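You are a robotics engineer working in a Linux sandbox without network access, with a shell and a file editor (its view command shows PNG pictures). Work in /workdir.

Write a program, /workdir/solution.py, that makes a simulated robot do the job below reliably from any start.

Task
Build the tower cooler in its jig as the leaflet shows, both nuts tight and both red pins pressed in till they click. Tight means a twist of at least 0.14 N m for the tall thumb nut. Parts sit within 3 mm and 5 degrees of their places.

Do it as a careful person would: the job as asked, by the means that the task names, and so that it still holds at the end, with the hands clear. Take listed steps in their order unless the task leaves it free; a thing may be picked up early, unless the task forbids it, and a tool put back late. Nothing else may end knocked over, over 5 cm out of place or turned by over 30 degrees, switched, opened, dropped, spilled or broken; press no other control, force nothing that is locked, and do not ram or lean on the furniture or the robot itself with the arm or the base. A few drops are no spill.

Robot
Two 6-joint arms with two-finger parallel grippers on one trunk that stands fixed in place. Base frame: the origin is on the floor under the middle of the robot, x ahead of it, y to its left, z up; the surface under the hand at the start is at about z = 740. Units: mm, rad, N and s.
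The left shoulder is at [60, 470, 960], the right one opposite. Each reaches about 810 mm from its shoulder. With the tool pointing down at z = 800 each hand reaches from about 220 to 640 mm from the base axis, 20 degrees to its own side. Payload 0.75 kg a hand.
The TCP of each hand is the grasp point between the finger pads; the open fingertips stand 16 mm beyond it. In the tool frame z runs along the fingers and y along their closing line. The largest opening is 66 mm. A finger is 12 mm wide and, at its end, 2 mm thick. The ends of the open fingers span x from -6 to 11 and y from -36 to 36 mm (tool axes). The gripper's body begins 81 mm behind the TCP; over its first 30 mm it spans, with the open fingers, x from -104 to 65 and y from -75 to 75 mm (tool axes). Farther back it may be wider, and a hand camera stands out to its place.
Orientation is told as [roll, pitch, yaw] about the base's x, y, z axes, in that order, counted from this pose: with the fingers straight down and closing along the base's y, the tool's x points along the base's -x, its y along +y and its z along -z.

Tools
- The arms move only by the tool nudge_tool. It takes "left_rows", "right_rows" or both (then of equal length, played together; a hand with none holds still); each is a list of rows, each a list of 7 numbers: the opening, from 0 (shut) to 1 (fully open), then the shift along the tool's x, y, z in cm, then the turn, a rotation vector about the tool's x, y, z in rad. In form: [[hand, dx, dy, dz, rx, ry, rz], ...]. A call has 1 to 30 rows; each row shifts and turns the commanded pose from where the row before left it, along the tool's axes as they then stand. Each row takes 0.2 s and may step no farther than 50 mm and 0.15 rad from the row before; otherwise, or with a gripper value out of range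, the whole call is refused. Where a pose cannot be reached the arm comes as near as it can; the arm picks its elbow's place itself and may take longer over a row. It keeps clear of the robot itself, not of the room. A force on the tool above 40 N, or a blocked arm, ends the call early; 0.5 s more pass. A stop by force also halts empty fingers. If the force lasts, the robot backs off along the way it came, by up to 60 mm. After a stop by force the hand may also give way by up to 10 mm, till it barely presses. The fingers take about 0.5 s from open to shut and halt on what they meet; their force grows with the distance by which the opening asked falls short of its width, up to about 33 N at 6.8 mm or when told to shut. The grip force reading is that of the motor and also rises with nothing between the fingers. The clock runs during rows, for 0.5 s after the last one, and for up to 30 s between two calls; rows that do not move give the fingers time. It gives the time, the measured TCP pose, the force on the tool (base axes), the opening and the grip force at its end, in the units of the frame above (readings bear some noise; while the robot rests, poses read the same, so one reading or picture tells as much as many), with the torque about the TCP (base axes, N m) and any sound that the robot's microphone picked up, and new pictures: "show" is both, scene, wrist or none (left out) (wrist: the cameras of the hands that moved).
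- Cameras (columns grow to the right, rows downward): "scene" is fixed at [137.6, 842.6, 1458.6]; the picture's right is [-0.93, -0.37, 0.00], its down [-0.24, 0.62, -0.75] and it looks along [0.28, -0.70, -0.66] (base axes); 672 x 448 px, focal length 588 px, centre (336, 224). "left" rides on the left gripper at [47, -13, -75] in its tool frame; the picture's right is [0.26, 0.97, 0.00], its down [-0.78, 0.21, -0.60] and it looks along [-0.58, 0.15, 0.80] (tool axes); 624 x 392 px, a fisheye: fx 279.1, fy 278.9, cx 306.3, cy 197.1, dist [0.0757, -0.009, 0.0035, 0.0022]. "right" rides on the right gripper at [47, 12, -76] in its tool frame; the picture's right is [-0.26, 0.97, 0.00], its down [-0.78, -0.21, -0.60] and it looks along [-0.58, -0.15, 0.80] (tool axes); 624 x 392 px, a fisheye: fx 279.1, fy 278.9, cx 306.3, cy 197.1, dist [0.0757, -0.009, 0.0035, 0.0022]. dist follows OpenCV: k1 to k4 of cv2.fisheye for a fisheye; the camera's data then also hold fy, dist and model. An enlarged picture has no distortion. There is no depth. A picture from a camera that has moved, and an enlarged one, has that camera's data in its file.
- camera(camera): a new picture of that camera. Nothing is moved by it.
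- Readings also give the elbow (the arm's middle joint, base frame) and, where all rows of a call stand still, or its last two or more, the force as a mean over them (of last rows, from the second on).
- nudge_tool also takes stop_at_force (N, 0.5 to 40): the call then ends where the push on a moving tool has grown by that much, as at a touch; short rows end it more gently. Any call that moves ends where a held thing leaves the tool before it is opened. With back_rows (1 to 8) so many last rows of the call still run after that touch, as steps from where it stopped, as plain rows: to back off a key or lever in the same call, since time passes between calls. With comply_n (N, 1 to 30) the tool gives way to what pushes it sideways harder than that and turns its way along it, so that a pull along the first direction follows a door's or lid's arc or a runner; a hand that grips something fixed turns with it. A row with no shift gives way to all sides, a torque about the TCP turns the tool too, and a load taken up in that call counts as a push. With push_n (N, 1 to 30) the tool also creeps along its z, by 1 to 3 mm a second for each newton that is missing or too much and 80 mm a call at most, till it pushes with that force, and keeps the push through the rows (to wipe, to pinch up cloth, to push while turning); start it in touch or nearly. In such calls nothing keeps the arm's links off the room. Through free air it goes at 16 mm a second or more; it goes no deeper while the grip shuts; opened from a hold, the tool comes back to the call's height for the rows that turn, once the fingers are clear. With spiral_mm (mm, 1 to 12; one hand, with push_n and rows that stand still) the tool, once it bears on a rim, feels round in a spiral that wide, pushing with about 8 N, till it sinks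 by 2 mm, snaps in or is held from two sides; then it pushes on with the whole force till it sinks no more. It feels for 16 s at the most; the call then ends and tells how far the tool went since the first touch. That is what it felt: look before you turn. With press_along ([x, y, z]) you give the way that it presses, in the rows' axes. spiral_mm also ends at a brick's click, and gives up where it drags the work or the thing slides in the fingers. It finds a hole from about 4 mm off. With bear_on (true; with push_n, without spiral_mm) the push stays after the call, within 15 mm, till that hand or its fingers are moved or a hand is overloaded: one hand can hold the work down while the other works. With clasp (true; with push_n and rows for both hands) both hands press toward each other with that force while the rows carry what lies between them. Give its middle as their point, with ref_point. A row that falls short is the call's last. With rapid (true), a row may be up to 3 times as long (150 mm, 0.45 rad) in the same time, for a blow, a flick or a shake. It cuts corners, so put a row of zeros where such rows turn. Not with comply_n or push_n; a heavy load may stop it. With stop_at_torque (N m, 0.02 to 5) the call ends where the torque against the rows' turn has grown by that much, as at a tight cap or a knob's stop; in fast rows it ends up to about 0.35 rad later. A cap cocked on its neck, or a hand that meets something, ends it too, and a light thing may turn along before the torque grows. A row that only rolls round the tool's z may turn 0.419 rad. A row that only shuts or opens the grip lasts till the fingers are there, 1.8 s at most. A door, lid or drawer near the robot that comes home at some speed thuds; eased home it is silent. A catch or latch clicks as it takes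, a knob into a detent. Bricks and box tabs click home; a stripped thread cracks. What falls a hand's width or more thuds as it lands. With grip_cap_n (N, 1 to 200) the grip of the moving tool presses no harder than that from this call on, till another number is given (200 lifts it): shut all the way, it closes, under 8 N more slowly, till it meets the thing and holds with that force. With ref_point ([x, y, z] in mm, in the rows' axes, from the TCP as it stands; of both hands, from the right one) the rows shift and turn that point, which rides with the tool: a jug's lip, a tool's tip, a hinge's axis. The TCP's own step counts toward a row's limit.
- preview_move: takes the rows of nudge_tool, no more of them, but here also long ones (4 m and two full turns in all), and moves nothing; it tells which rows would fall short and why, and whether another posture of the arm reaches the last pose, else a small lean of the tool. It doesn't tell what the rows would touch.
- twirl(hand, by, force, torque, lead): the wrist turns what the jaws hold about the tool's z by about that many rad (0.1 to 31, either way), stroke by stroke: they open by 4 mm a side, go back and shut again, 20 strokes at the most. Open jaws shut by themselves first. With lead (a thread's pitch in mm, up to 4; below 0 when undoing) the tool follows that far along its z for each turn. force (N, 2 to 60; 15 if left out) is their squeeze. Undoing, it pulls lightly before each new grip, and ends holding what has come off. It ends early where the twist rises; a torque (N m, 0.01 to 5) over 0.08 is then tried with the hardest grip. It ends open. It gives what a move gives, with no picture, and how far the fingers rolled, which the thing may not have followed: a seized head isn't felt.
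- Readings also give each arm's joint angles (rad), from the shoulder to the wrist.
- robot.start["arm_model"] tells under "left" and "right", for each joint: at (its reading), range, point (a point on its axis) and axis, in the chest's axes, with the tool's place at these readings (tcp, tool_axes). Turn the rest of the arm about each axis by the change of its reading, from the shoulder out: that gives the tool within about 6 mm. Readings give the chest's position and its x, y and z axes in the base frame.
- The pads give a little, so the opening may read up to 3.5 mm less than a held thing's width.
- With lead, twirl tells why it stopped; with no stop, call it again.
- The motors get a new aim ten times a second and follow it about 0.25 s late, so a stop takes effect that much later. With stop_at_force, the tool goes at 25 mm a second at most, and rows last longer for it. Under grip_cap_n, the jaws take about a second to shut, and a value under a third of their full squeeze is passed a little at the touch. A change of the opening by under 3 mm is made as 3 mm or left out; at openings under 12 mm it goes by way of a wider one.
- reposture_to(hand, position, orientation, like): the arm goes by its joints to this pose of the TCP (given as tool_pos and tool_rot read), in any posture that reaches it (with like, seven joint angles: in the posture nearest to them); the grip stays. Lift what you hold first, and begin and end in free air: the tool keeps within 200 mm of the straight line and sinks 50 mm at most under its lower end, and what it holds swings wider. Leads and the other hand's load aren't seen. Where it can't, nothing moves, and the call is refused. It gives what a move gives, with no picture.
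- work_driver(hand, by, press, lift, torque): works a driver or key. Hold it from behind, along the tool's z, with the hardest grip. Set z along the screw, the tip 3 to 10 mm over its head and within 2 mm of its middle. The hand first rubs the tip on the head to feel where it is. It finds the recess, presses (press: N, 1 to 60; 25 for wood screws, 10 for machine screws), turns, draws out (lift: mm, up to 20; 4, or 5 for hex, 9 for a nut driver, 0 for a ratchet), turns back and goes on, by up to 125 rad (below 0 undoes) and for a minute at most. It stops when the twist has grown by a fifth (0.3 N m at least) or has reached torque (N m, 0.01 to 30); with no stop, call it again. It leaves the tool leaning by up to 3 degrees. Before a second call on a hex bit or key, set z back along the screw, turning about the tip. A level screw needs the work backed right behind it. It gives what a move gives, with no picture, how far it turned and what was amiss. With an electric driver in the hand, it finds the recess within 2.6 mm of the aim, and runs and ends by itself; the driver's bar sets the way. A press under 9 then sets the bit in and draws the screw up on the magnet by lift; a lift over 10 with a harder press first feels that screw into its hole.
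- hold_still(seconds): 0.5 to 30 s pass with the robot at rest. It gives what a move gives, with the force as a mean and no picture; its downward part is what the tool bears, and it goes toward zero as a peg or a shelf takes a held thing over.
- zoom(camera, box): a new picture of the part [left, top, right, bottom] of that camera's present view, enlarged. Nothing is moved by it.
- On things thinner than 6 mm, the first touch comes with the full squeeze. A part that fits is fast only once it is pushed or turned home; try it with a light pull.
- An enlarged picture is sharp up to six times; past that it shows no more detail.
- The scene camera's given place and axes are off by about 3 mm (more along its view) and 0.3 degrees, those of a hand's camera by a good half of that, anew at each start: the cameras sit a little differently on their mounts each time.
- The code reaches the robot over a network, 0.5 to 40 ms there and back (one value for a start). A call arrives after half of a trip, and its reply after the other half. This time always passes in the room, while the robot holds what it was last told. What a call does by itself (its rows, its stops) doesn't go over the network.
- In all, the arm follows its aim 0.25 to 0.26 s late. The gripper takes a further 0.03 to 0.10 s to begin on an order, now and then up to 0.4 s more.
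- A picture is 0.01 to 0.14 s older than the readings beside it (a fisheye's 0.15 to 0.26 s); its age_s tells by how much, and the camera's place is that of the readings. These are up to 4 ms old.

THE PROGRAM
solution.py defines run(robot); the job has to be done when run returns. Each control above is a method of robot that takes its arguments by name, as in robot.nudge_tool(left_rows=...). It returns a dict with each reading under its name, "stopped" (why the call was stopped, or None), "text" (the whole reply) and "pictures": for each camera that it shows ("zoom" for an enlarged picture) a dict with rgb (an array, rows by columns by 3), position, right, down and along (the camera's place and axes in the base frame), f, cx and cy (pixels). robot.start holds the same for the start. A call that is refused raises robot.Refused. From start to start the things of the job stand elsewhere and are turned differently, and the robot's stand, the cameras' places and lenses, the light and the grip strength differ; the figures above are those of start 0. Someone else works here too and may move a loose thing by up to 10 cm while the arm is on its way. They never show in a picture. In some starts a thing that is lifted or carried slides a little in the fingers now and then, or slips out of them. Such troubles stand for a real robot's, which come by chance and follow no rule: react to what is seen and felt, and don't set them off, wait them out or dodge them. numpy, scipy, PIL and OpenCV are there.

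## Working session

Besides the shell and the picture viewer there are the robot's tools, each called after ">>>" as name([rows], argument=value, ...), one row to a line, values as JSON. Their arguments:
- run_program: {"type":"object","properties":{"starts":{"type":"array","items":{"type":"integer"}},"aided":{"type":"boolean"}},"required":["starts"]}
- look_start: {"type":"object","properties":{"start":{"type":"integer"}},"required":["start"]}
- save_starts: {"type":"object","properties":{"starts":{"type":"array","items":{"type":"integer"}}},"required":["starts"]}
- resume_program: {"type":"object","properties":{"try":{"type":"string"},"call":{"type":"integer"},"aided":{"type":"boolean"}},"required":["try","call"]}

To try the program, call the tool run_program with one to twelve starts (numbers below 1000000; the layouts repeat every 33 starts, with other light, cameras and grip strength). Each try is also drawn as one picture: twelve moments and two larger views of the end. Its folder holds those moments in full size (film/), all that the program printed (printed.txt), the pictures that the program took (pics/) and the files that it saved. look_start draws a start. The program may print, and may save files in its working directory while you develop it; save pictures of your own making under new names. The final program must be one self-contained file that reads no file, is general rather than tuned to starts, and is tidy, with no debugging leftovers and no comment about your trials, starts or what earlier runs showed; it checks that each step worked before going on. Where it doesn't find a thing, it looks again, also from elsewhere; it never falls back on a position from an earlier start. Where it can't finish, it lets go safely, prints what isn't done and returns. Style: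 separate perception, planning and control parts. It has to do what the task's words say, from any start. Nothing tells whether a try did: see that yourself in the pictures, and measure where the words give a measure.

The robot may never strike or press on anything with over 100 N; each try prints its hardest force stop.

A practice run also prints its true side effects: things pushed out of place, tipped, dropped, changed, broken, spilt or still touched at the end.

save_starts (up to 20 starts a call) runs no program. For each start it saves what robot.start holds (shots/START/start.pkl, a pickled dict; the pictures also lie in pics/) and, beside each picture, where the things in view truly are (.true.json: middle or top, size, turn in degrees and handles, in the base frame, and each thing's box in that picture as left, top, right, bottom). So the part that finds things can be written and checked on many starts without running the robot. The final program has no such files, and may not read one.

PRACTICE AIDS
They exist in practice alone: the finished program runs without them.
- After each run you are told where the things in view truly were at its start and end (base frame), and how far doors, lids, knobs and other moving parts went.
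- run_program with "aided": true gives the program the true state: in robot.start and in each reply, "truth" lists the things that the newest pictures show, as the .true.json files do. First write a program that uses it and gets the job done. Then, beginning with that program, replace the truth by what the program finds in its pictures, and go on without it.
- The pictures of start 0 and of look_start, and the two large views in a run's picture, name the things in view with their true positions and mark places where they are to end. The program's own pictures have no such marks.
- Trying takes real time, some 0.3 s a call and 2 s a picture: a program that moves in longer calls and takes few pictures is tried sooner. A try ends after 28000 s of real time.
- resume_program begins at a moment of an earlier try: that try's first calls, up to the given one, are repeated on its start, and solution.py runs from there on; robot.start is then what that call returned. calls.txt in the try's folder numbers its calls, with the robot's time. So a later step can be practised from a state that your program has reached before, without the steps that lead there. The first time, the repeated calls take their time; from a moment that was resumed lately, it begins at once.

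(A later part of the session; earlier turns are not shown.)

```bash
cd /workdir; d=$(ls -d runs/* | tail -1); cat $d/printed.txt; head -20 $d/calls.txt
```

```text
/workdir/runs/004_start0 2
s 0.0 0.0 [332.7, -121.2, 988.9] [-0.01, 0.007, 0.002] [0.0, -0.2, -0.1] [-0.02, 0.02, -0.02] [0.908, 0.309, 0.0, 1.393, 0.0, 1.452, 0.906] 66.0 None
zero 0.49 0.7 [332.7, -121.2, 989.0] [-0.01, 0.007, 0.002] [-0.8, -0.8, -0.9] [0.07, -0.05, 0.0] [0.908, 0.309, 0.0, 1.393, 0.0, 1.452, 0.906] 66.0 None
t: 0.7
left_tool_pos: [325.1, 141.5, 1037.9]
left_tool_rot: [0.012, 0.007, -0.002]
left_force: [-0.2, 0.5, -0.3]
left_mean force: [-0.08, 0.45, -0.27]
left_torque: [-0.06, 0.0, -0.05]
left_width: 66.0
left_grasp_force: 0.0
left_joint angles: [0.892, 0.225, 0.0, 1.351, -0.002, 1.58, 0.89]
left_elbow: [137.9, 373.2, 1239.0]
right_tool_pos: [332.7, -121.2, 989.0]
right_tool_rot: [-0.01, 0.007, 0.002]
right_force: [-0.8, -0.8, -0.9]
right_mean force: [-0.1, -0.54, -0.55]
right_torque: [0.07, -0.05, 0.0]
right_width: 66.0
right_grasp_force: 0.0
right_joint angles: [0.908, 0.309, 0.0, 1.393, 0.0, 1.452, 0.906]
right_elbow: [150.9, -354.0, 1228.0]
right joints allow a turn about the tool's z of: [2.094, -3.84]
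chest position: [0.1, -0.0, 960.0]
chest axes: [[1.0, 0.0, 0.0], [0.0, 1.0, 0.0], [0.0, 0.0, 1.0]]
dict_keys(['stopped', 'text', 't', 'left_tool_pos', 'left_tool_rot', 'left_force', 'left_mean force', 'left_torque', 'left_width', 'left_grasp_force', 'left_joint angles', 'left_elbow', 'right_tool_pos', 'right_tool_rot', 'right_force', 'right_mean force', 'right_torque', 'right_width', 'right_grasp_force', 'right_joint angles', 'right_elbow', "right joints allow a turn about the tool's z of", 'chest position', 'chest axes', 'pictures'])
hold 1.14 2.3 [332.7, -121.2, 989.0] [-0.01, 0.007, 0.002] [-0.4, -0.7, -1.0] [0.06, 0.0, 0.02] [0.908, 0.309, 0.0, 1.393, 0.0, 1.452, 0.906] 66.0 None
zero 1.52 3.0 [332.7, -121.2, 989.0] [-0.01, 0.007, 0.002] [-0.1, -1.4, 1.1] [0.07, -0.05, 0.02] [0.908, 0.309, 0.0, 1.393, 0.0, 1.452, 0.906] 66.0 None
zero 1.91 3.7 [332.7, -121.2, 989.1] [-0.01, 0.007, 0.002] [-0.4, -0.3, -0.2] [0.08, -0.03, 0.01] [0.908, 0.309, 0.0, 1.393, 0.0, 1.452, 0.906] 66.0 None
zero 2.3 4.4 [332.7, -121.2, 989.1] [-0.01, 0.007, 0.002] [-0.4, -0.5, -0.4] [0.1, -0.04, 0.0] [0.908, 0.309, 0.0, 1.393, 0.0, 1.454, 0.906] 66.0 None
y-150 3.12 6.0 [334.7, -267.8, 986.1] [-0.017, 0.023, 0.002] [4.1, 2.4, 0.4] [-0.04, 0.06, -0.04] [0.635, -0.01, 0.0, 1.834, 0.0, 1.347, 0.632] 66.0 None
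hold 4.75 7.5 [334.7, -268.9, 985.8] [-0.017, 0.023, 0.002] [4.5, 2.1, 1.2] [-0.04, 0.07, 0.01] [0.634, -0.012, 0.0, 1.838, 0.0, 1.346, 0.63] 66.0 None
ax1 1 5.24 8.2 [334.0, -269.4, 986.5] [-0.017, 0.023, 0.002] [3.2, 2.3, 0.6] [-0.04, 0.03, -0.02] [0.634, -0.016, 0.0, 1.84, 0.0, 1.346, 0.63] 66.0 None
ax1 1 5.64 8.9 [332.5, -270.2, 986.1] [-0.017, 0.023, 0.002] [3.5, 2.7, 0.0] [-0.07, 0.07, -0.03] [0.634, -0.021, 0.0, 1.847, 0.0, 1.346, 0.63] 66.0 None
ax1 1 6.02 9.7 [332.0, -270.4, 985.9] [-0.017, 0.023, 0.002] [3.6, 3.3, 0.0] [-0.06, 0.09, 0.0] [0.634, -0.023, 0.0, 1.848, 0.0, 1.344, 0.63] 66.0 None
ax1 1 6.4 10.4 [331.4, -270.5, 986.4] [-0.017, 0.023, 0.002] [3.3, 1.3, 1.1] [-0.04, 0.06, 0.04] [0.634, -0.024, 0.0, 1.85, 0.0, 1.344, 0.63] 66.0 None
ax1 1 6.79 11.1 [330.7, -270.9, 986.1] [-0.017, 0.023, 0.002] [3.4, 2.9, 0.6] [-0.02, 0.06, -0.01] [0.634, -0.026, 0.0, 1.854, 0.0, 1.344, 0.632] 66.0 None
ax1 1 7.77 11.8 [328.8, -270.7, 986.0] [-0.017, 0.023, 0.002] [3.8, 2.3, 0.6] [-0.07, 0.07, 0.0] [0.639, -0.031, 0.0, 1.859, 0.0, 1.344, 0.635] 66.0 None
ax1 1 8.25 12.6 [328.0, -270.9, 985.9] [-0.017, 0.023, 0.002] [4.0, 2.6, 0.3] [-0.04, 0.1, 0.03] [0.639, -0.033, 0.0, 1.861, 0.0, 1.342, 0.637] 66.0 None
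ax1 1 8.71 13.3 [326.5, -271.8, 986.1] [-0.017, 0.023, 0.002] [4.6, 1.8, 1.2] [-0.03, 0.07, 0.02] [0.641, -0.038, 0.0, 1.868, 0.0, 1.342, 0.637] 66.0 None
ax1 -1 9.11 14.0 [326.4, -271.9, 986.1] [-0.017, 0.023, 0.002] [2.2, 1.5, -1.2] [-0.04, 0.03, 0.02] [0.641, -0.04, 0.0, 1.868, 0.0, 1.342, 0.637] 66.0 None
ax1 -1 9.52 14.7 [326.4, -271.9, 986.2] [-0.017, 0.023, 0.002] [1.3, 0.4, -1.5] [-0.04, 0.04, 0.02] [0.641, -0.04, 0.0, 1.868, 0.0, 1.342, 0.637] 66.0 None
ax1 -1 9.95 15.5 [326.5, -271.8, 986.3] [-0.017, 0.021, 0.002] [0.2, -0.3, -0.8] [-0.03, 0.06, -0.01] [0.641, -0.04, 0.0, 1.868, 0.0, 1.342, 0.637] 66.0 None
ax1 -1 10.35 16.2 [326.6, -271.8, 986.5] [-0.016, 0.021, 0.002] [-0.8, 0.0, -1.9] [-0.03, 0.0, 0.01] [0.641, -0.04, 0.0, 1.868, 0.0, 1.342, 0.637] 66.0 None
ax1 -1 11.32 16.9 [327.1, -271.4, 987.2] [-0.016, 0.019, 0.0] [-0.9, -0.5, -1.1] [-0.01, -0.01, 0.02] [0.639, -0.04, 0.0, 1.866, 0.0, 1.342, 0.637] 66.0 None
ax1 -1 11.76 17.6 [328.9, -271.3, 988.6] [-0.012, 0.016, 0.002] [-2.3, -1.6, -2.0] [0.04, -0.01, 0.0] [0.637, -0.04, 0.0, 1.861, 0.0, 1.342, 0.635] 66.0 None
ax1 -1 12.16 18.4 [329.7, -271.2, 989.5] [-0.01, 0.012, 0.001] [-1.8, -0.8, -1.9] [0.04, -0.06, 0.0] [0.635, -0.04, 0.0, 1.857, 0.0, 1.342, 0.634] 66.0 None
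ax1 -1 12.58 19.1 [330.6, -271.7, 989.8] [-0.009, 0.012, 0.001] [-2.0, -0.3, -1.0] [0.0, 0.0, -0.01] [0.632, -0.04, 0.0, 1.857, 0.0, 1.342, 0.63] 66.0 None
ax2 1 13.17 19.8 [331.0, -271.4, 990.3] [-0.009, 0.01, 0.001] [-2.0, -1.0, -1.5] [0.06, -0.01, -0.01] [0.632, -0.04, 0.0, 1.855, 0.0, 1.342, 0.63] 66.0 None
ax2 1 13.82 20.6 [331.9, -270.8, 991.3] [-0.005, 0.007, 0.002] [-1.8, -3.6, -1.5] [0.08, -0.05, -0.01] [0.632, -0.04, 0.0, 1.85, 0.0, 1.342, 0.63] 66.0 None
ax2 1 14.45 21.3 [331.6, -270.0, 991.7] [-0.005, 0.007, 0.002] [-2.4, -1.5, -1.4] [0.01, 0.01, 0.03] [0.635, -0.04, 0.0, 1.85, 0.0, 1.342, 0.632] 66.0 None
ax2 1 15.61 22.0 [331.1, -269.1, 991.9] [-0.005, 0.005, 0.002] [-1.9, -2.3, -1.3] [0.01, 0.0, 0.04] [0.639, -0.04, 0.0, 1.848, 0.0, 1.342, 0.635] 66.0 None
ax2 1 16.1 22.7 [331.2, -268.9, 992.0] [-0.005, 0.005, 0.002] [-1.5, -2.8, -1.2] [0.01, -0.03, 0.02] [0.639, -0.04, 0.0, 1.848, 0.0, 1.342, 0.635] 66.0 None
ax2 1 16.78 23.4 [331.8, -267.5, 993.4] [-0.002, 0.002, 0.002] [-2.7, -2.8, -1.4] [0.07, -0.02, 0.0] [0.641, -0.04, 0.0, 1.843, 0.0, 1.342, 0.639] 66.0 None
ax2 1 17.33 24.2 [331.7, -266.4, 993.6] [-0.002, 0.002, 0.002] [-2.9, -2.4, -0.4] [0.05, -0.07, 0.0] [0.644, -0.038, 0.0, 1.84, 0.0, 1.342, 0.641] 66.0 None
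ax2 1 17.95 24.9 [331.5, -265.0, 993.0] [-0.004, 0.004, 0.002] [-2.3, -2.9, -0.8] [0.0, -0.01, 0.02] [0.648, -0.035, 0.0, 1.84, 0.0, 1.342, 0.644] 66.0 None
ax2 -1 18.55 25.6 [331.6, -264.9, 993.1] [-0.002, 0.002, 0.002] [-2.5, -1.8, -1.5] [0.02, -0.05, 0.03] [0.648, -0.035, 0.0, 1.838, 0.0, 1.342, 0.644] 66.0 None
ax2 -1 19.16 26.4 [331.7, -264.9, 993.2] [-0.002, 0.002, 0.002] [-1.7, -0.1, 0.5] [0.05, -0.06, 0.0] [0.648, -0.035, 0.0, 1.838, 0.0, 1.342, 0.644] 66.0 None
ax2 -1 20.27 27.1 [331.8, -265.6, 993.2] [-0.002, 0.002, 0.002] [-1.0, -1.4, -1.5] [-0.01, 0.0, -0.01] [0.644, -0.035, 0.0, 1.838, 0.0, 1.342, 0.642] 66.0 None
ax2 -1 20.9 27.8 [332.1, -266.0, 993.2] [-0.002, 0.002, 0.0] [-0.9, 0.3, -0.2] [0.04, -0.02, -0.03] [0.644, -0.035, 0.0, 1.838, 0.0, 1.342, 0.642] 66.0 None
ax2 -1 21.34 28.5 [332.6, -266.3, 993.1] [-0.002, 0.002, 0.0] [-1.0, -0.6, 0.0] [0.03, -0.02, -0.01] [0.642, -0.035, 0.0, 1.838, 0.0, 1.342, 0.641] 66.0 None
ax2 -1 21.78 29.3 [333.2, -267.4, 993.1] [-0.004, 0.004, 0.0] [1.0, 1.2, 0.8] [-0.01, -0.01, 0.03] [0.639, -0.035, 0.0, 1.838, 0.0, 1.342, 0.637] 66.0 None
ax2 -1 22.22 30.0 [333.7, -268.4, 992.9] [-0.004, 0.004, 0.002] [2.1, 1.3, 1.8] [-0.01, -0.01, -0.05] [0.635, -0.035, 0.0, 1.84, 0.0, 1.342, 0.634] 66.0 None
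ax2 -1 22.64 30.7 [333.0, -268.8, 992.0] [-0.006, 0.005, 0.002] [2.0, 0.9, 1.3] [0.0, 0.06, -0.02] [0.635, -0.035, 0.0, 1.841, 0.0, 1.342, 0.634] 66.0 None
ax3 1 23.06 31.4 [332.8, -269.3, 991.5] [-0.005, 0.007, 0.002] [1.5, 2.4, 1.8] [-0.04, 0.03, -0.01] [0.634, -0.035, 0.0, 1.843, 0.0, 1.342, 0.632] 66.0 None
ax3 1 24.08 32.2 [333.3, -269.4, 991.5] [-0.005, 0.005, 0.002] [1.2, 1.1, 0.7] [-0.1, 0.07, -0.01] [0.634, -0.035, 0.0, 1.845, 0.0, 1.34, 0.63] 66.0 None
ax3 1 24.51 32.9 [334.1, -269.8, 990.7] [-0.003, 0.004, 0.002] [0.6, 0.5, 1.6] [-0.07, 0.07, -0.01] [0.632, -0.035, 0.0, 1.847, 0.0, 1.335, 0.628] 66.0 None
ax3 1 25.04 33.6 [333.7, -270.0, 989.2] [-0.003, 0.004, 0.002] [0.6, 1.0, 1.0] [-0.04, 0.08, -0.02] [0.632, -0.035, 0.0, 1.852, 0.0, 1.33, 0.63] 66.0 None
ax3 1 25.47 34.3 [333.3, -270.1, 988.0] [-0.003, 0.004, 0.002] [0.9, 0.7, 1.2] [-0.04, 0.04, 0.01] [0.632, -0.035, 0.0, 1.855, 0.0, 1.326, 0.63] 66.0 None
ax3 1 25.92 35.1 [332.9, -270.2, 986.8] [-0.003, 0.004, 0.002] [0.9, 0.4, 1.4] [-0.05, 0.08, -0.02] [0.632, -0.035, 0.0, 1.861, 0.0, 1.321, 0.63] 66.0 None
ax3 1 26.33 35.8 [332.9, -270.1, 986.6] [-0.003, 0.004, 0.002] [-0.1, 0.5, 1.0] [-0.05, 0.09, -0.02] [0.632, -0.035, 0.0, 1.861, 0.0, 1.321, 0.628] 66.0 None
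ax3 1 26.74 36.5 [333.0, -270.3, 985.2] [-0.003, 0.004, 0.002] [1.6, 1.0, 1.9] [-0.04, 0.1, -0.01] [0.632, -0.035, 0.0, 1.864, 0.0, 1.316, 0.628] 66.0 None
ax3 -1 27.76 37.2 [332.9, -270.4, 985.1] [-0.003, 0.004, 0.002] [-0.4, 0.2, 0.2] [-0.01, -0.01, 0.04] [0.632, -0.035, 0.0, 1.866, 0.0, 1.316, 0.628] 66.0 None
ax3 -1 28.34 38.0 [332.9, -270.4, 985.1] [-0.003, 0.004, 0.002] [-0.1, -0.3, -0.3] [0.06, -0.04, 0.03] [0.632, -0.035, 0.0, 1.866, 0.0, 1.316, 0.628] 66.0 None
ax3 -1 28.89 38.7 [332.5, -270.7, 985.1] [-0.005, 0.005, 0.002] [-1.6, -1.3, -1.2] [0.06, -0.08, 0.0] [0.632, -0.035, 0.0, 1.866, 0.0, 1.319, 0.628] 66.0 None
ax3 -1 29.35 39.4 [332.1, -271.2, 985.3] [-0.007, 0.009, 0.002] [-1.6, 0.7, -0.9] [0.02, -0.13, -0.01] [0.632, -0.035, 0.0, 1.864, 0.0, 1.323, 0.628] 66.0 None
ax3 -1 29.81 40.1 [331.4, -271.6, 985.6] [-0.009, 0.011, 0.002] [-1.2, -1.1, -1.6] [0.05, -0.06, 0.01] [0.632, -0.035, 0.0, 1.864, 0.0, 1.326, 0.628] 66.0 None
ax3 -1 30.25 40.9 [331.6, -271.4, 986.7] [-0.009, 0.011, 0.002] [-1.2, -0.9, -2.1] [0.05, -0.1, 0.01] [0.632, -0.035, 0.0, 1.861, 0.0, 1.332, 0.628] 66.0 None
ax3 -1 30.69 41.6 [331.6, -271.5, 987.8] [-0.011, 0.013, 0.002] [-2.1, -0.5, -1.2] [0.08, -0.06, -0.03] [0.632, -0.035, 0.0, 1.857, 0.0, 1.335, 0.628] 66.0 None
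ax3 -1 31.68 42.3 [331.4, -271.6, 988.0] [-0.01, 0.014, 0.002] [-0.5, -0.6, -1.2] [0.05, -0.08, 0.0] [0.632, -0.035, 0.0, 1.857, 0.0, 1.339, 0.628] 66.0 None
half 33.76 43.6 [331.6, -271.5, 988.3] [-0.011, 0.012, 0.002] [-1.8, -0.7, -1.0] [0.0, -0.04, 0.03] [0.632, -0.035, 0.0, 1.855, 0.0, 1.339, 0.628] 33.0 None
shut 35.56 45.0 [331.8, -271.4, 988.2] [-0.009, 0.012, 0.002] [-0.6, -0.3, -0.9] [-0.05, 0.04, -0.02] [0.632, -0.035, 0.0, 1.855, 0.0, 1.339, 0.628] 0.0 None
dict_keys(['stopped', 'text', '2.77 times; it has an f, cx and cy of its own', 'pictures']) 36.62074589729309
{'position': array([ 285.7, -258.6, 1063.5]), 'right': array([ 0.2534,  0.9673, -0.012 ]), 'down': array([ 0.7832, -0.1979,  0.5894]), 'along': array([ 0.5677, -0.1588, -0.8078]), 'f': 774.2, 'cx': 312.9, 'cy': 315.3, 'age_s': 0.169} 2.77 times; it has an f, cx and cy of its own
37.8054621219635 {'position': array([ 285.7, -258.6, 1063.5]), 'right': array([ 0.2534,  0.9673, -0.012 ]), 'down': array([ 0.7832, -0.1979,  0.5894]), 'along': array([ 0.5678, -0.1588, -0.8077]), 'f': 145.5, 'cx': 311.8, 'cy': 311.8, 'age_s': 0.166} 0.52 times; it has an f, cx and cy of its own
39.018898010253906 {'position': array([ 285.8, -258.6, 1063.5]), 'right': array([ 0.2534,  0.9673, -0.012 ]), 'down': array([ 0.7832, -0.1979,  0.5894]), 'along': array([ 0.5678, -0.1588, -0.8076]), 'f': 316.9, 'cx': -55.7, 'cy': 679.3, 'age_s': 0.173} 1.14 times; it has an f, cx and cy of its own
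40.122995376586914 dict_keys(['stopped', 'text', 'taken', 'pictures']) {'position': array([ 285.8, -258.6, 1063.5]), 'right': array([ 0.2534,  0.9673, -0.012 ]), 'down': array([ 0.7832, -0.1979,  0.5894]), 'along': array([ 0.5678, -0.1588, -0.8076]), 'f': 279.1, 'cx': 306.3, 'cy': 197.1, 'fy': 278.9, 'dist': array([ 0.0757, -0.009 ,  0.0035,  0.0022]), 'model': 'fisheye', 'age_s': 0.159} taken
{'stopped': None, 'text': 'right hand would fall short: row 2 (row 2: the arm is stretched; short by 232.0 mm and 0.0 rad; no clear posture reaches the last pose from here)', 'right hand would fall short': 'row 2 (row 2: the arm is stretched; short by 232.0 mm and 0.0 rad; no clear posture reaches the last pose from here)', 'pictures': {}}
rep 41.66 47.1 [395.8, -300.7, 946.8] [0.01, 0.007, 1.568] [-3.3, -1.6, -0.1] [0.03, 0.11, -0.03] [0.468, 0.127, 0.0, 1.796, -0.002, 1.23, -1.101] 0.0 None
t: 47.1
left_tool_pos: [324.7, 141.4, 1038.0]
left_tool_rot: [0.014, 0.007, -0.002]
left_force: [0.3, 0.2, -0.3]
left_torque: [-0.01, -0.02, -0.02]
left_width: 66.0
left_grasp_force: 0.2
left_joint angles: [0.894, 0.225, 0.0, 1.349, -0.003, 1.583, 0.892]
left_elbow: [138.1, 372.0, 1239.0]
right_tool_pos: [395.8, -300.7, 946.8]
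right_tool_rot: [0.01, 0.007, 1.568]
right_force: [-3.3, -1.6, -0.1]
right_torque: [0.03, 0.11, -0.03]
right_width: 0.0
right_grasp_force: 26.1
right_joint angles: [0.468, 0.127, 0.0, 1.796, -0.002, 1.23, -1.101]
right_elbow: [146.9, -425.9, 1250.0]
chest position: [0.1, -0.0, 960.0]
chest axes: [[1.0, 0.0, 0.0], [0.0, 1.0, 0.0], [0.0, 0.0, 1.0]]
zero30 44.92 54.0 [397.4, -300.4, 945.7] [0.009, 0.005, 1.569] [-1.7, -0.4, 0.1] [0.01, 0.05, -0.02] [0.466, 0.133, 0.0, 1.792, -0.002, 1.229, -1.103] 66.0 None
twirl 48.15 59.1 [397.8, -300.3, 945.8] [0.009, 0.007, 1.569] [-0.1, 0.8, 1.1] [0.0, 0.08, -0.02] [0.466, 0.133, 0.0, 1.791, -0.002, 1.229, -1.103] 0.0 the jaws are shut, and hold nothing
t: 59.1
left_tool_pos: [324.7, 141.5, 1038.0]
left_tool_rot: [0.014, 0.007, -0.002]
left_force: [0.7, -0.5, -0.5]
left_mean force: [-0.22, -0.08, 0.05]
left_torque: [-0.03, -0.04, 0.0]
left_width: 66.0
left_grasp_force: 0.0
left_joint angles: [0.894, 0.225, 0.0, 1.349, -0.003, 1.583, 0.892]
left_elbow: [138.1, 372.0, 1239.0]
right_tool_pos: [397.8, -300.3, 945.8]
right_tool_rot: [0.009, 0.007, 1.569]
right_force: [-0.1, 0.8, 1.1]
right_mean force: [-0.8, -0.47, 0.65]
right_torque: [0.0, 0.08, -0.02]
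right_width: 0.0
right_grasp_force: 19.2
right_joint angles: [0.466, 0.133, 0.0, 1.791, -0.002, 1.229, -1.103]
right_elbow: [148.1, -426.1, 1249.0]
chest position: [0.1, -0.0, 960.0]
chest axes: [[1.0, 0.0, 0.0], [0.0, 1.0, 0.0], [0.0, 0.0, 1.0]]
fingers rolled: 0.0
strokes: 0
stopped: the jaws are shut, and hold nothing
1 0.7 s nudge_tool
2 2.3 s hold_still
3 3.0 s nudge_tool
4 3.7 s nudge_tool
5 4.4 s nudge_tool
6 6.0 s nudge_tool
7 7.5 s hold_still
8 8.2 s nudge_tool
9 8.9 s nudge_tool
10 9.7 s nudge_tool
11 10.4 s nudge_tool
12 11.1 s nudge_tool
13 11.8 s nudge_tool
14 12.6 s nudge_tool
15 13.3 s nudge_tool
16 14.0 s nudge_tool
17 14.7 s nudge_tool
18 15.5 s nudge_tool
19 16.2 s nudge_tool
20 16.9 s nudge_tool
```

```bash
cd /workdir; d=runs/004_start0; ls $d/pics; python3 -c "
import cv2,glob,numpy as np
fs=sorted(glob.glob('$d/pics/*.png'))[3:]
ims=[cv2.imread(f) for f in fs]
print([(f,i.shape) for f,i in zip(fs,ims)])
P=lambda i: np.pad(i,((0,630-i.shape[0]),(0,630-i.shape[1]),(0,0)))
ims=[P(i) for i in ims]
cv2.imwrite('v/a.png',np.vstack([np.hstack(ims[:3]),np.hstack(ims[3:6])]))
"
```

```text
000_left.json
000_left.png
000_right.json
000_right.png
000_scene.json
000_scene.png
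064_right.json
064_right.png
065_right.json
065_right.png
066_zoom.json
066_zoom.png
067_zoom.json
067_zoom.png
068_zoom.json
068_zoom.png
069_right.json
069_right.png
[('runs/004_start0/pics/064_right.png', (392, 624, 3)), ('runs/004_start0/pics/065_right.png', (392, 624, 3)), ('runs/004_start0/pics/066_zoom.png', (624, 624, 3)), ('runs/004_start0/pics/067_zoom.png', (624, 624, 3)), ('runs/004_start0/pics/068_zoom.png', (624, 624, 3)), ('runs/004_start0/pics/069_right.png', (392, 624, 3))]
```

View /workdir/v/a.png

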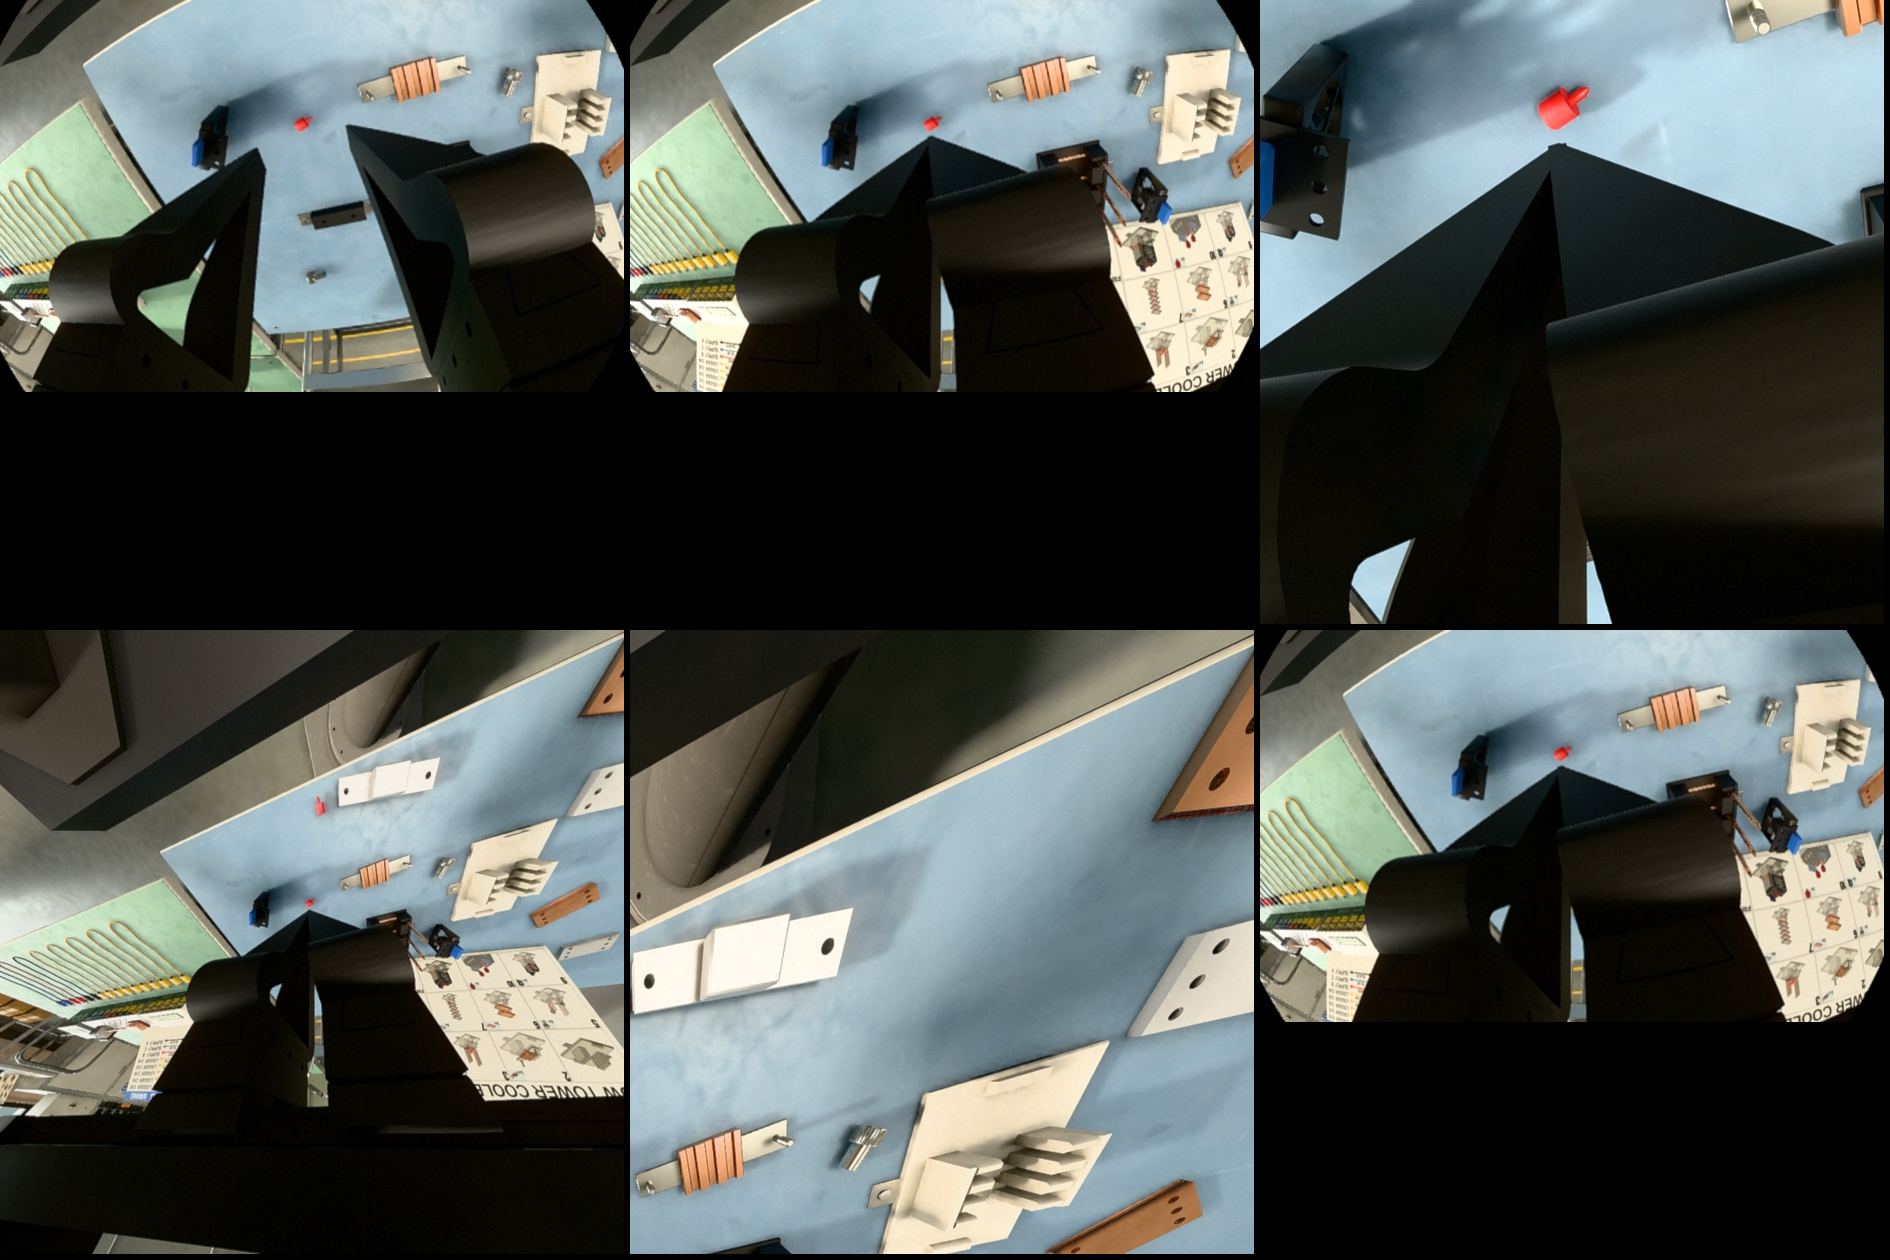

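```bash
cd /workdir; cat > dev/ortho.py <<'EOF'
import pickle, numpy as np, cv2, json
def ortho(p,z=745,s=0.5):
    xs=np.arange(900,150,-1/s); ys=np.arange(680,-720,-1/s)
    X,Y=np.meshgrid(xs,ys,indexing='ij')
    P=np.stack([X,Y,0*X+z],-1)-p['position']
    d=P@p['along']
    u=P@p['right']/d*p['f']+p['cx']; v=P@p['down']/d*p['f']+p['cy']
    return cv2.remap(p['rgb'],u.astype('f4'),v.astype('f4'),cv2.INTER_CUBIC)[...,::-1].copy()
ims=[]
for s in range(20):
    d=pickle.load(open(f'shots/{s}/start.pkl','rb'))
    im=ortho(d['pictures']['scene'])
    px=lambda x,y:(int((680-y)*.5),int((900-x)*.5))
    for sy in (470,-470): cv2.circle(im,px(60,sy),300,(0,255,255),1)
    for x in range(200,900,100):
        for y in range(-700,700,100): cv2.circle(im,px(x,y),1+(y==0)+(x==500),(255,0,255),-1)
    cv2.putText(im,str(s),(5,25),0,1,(0,255,255),2)
    ims.append(im)
for k in (0,12):
    g=(ims[k:k+12]+[ims[0]*0]*6)[:12 if k==0 else 9]
    cv2.imwrite(f'v/o{k}.png',np.vstack([np.hstack(g[i:i+3]) for i in range(0,len(g),3)]))
EOF
python3 dev/ortho.py
```

```text
(no output)
```

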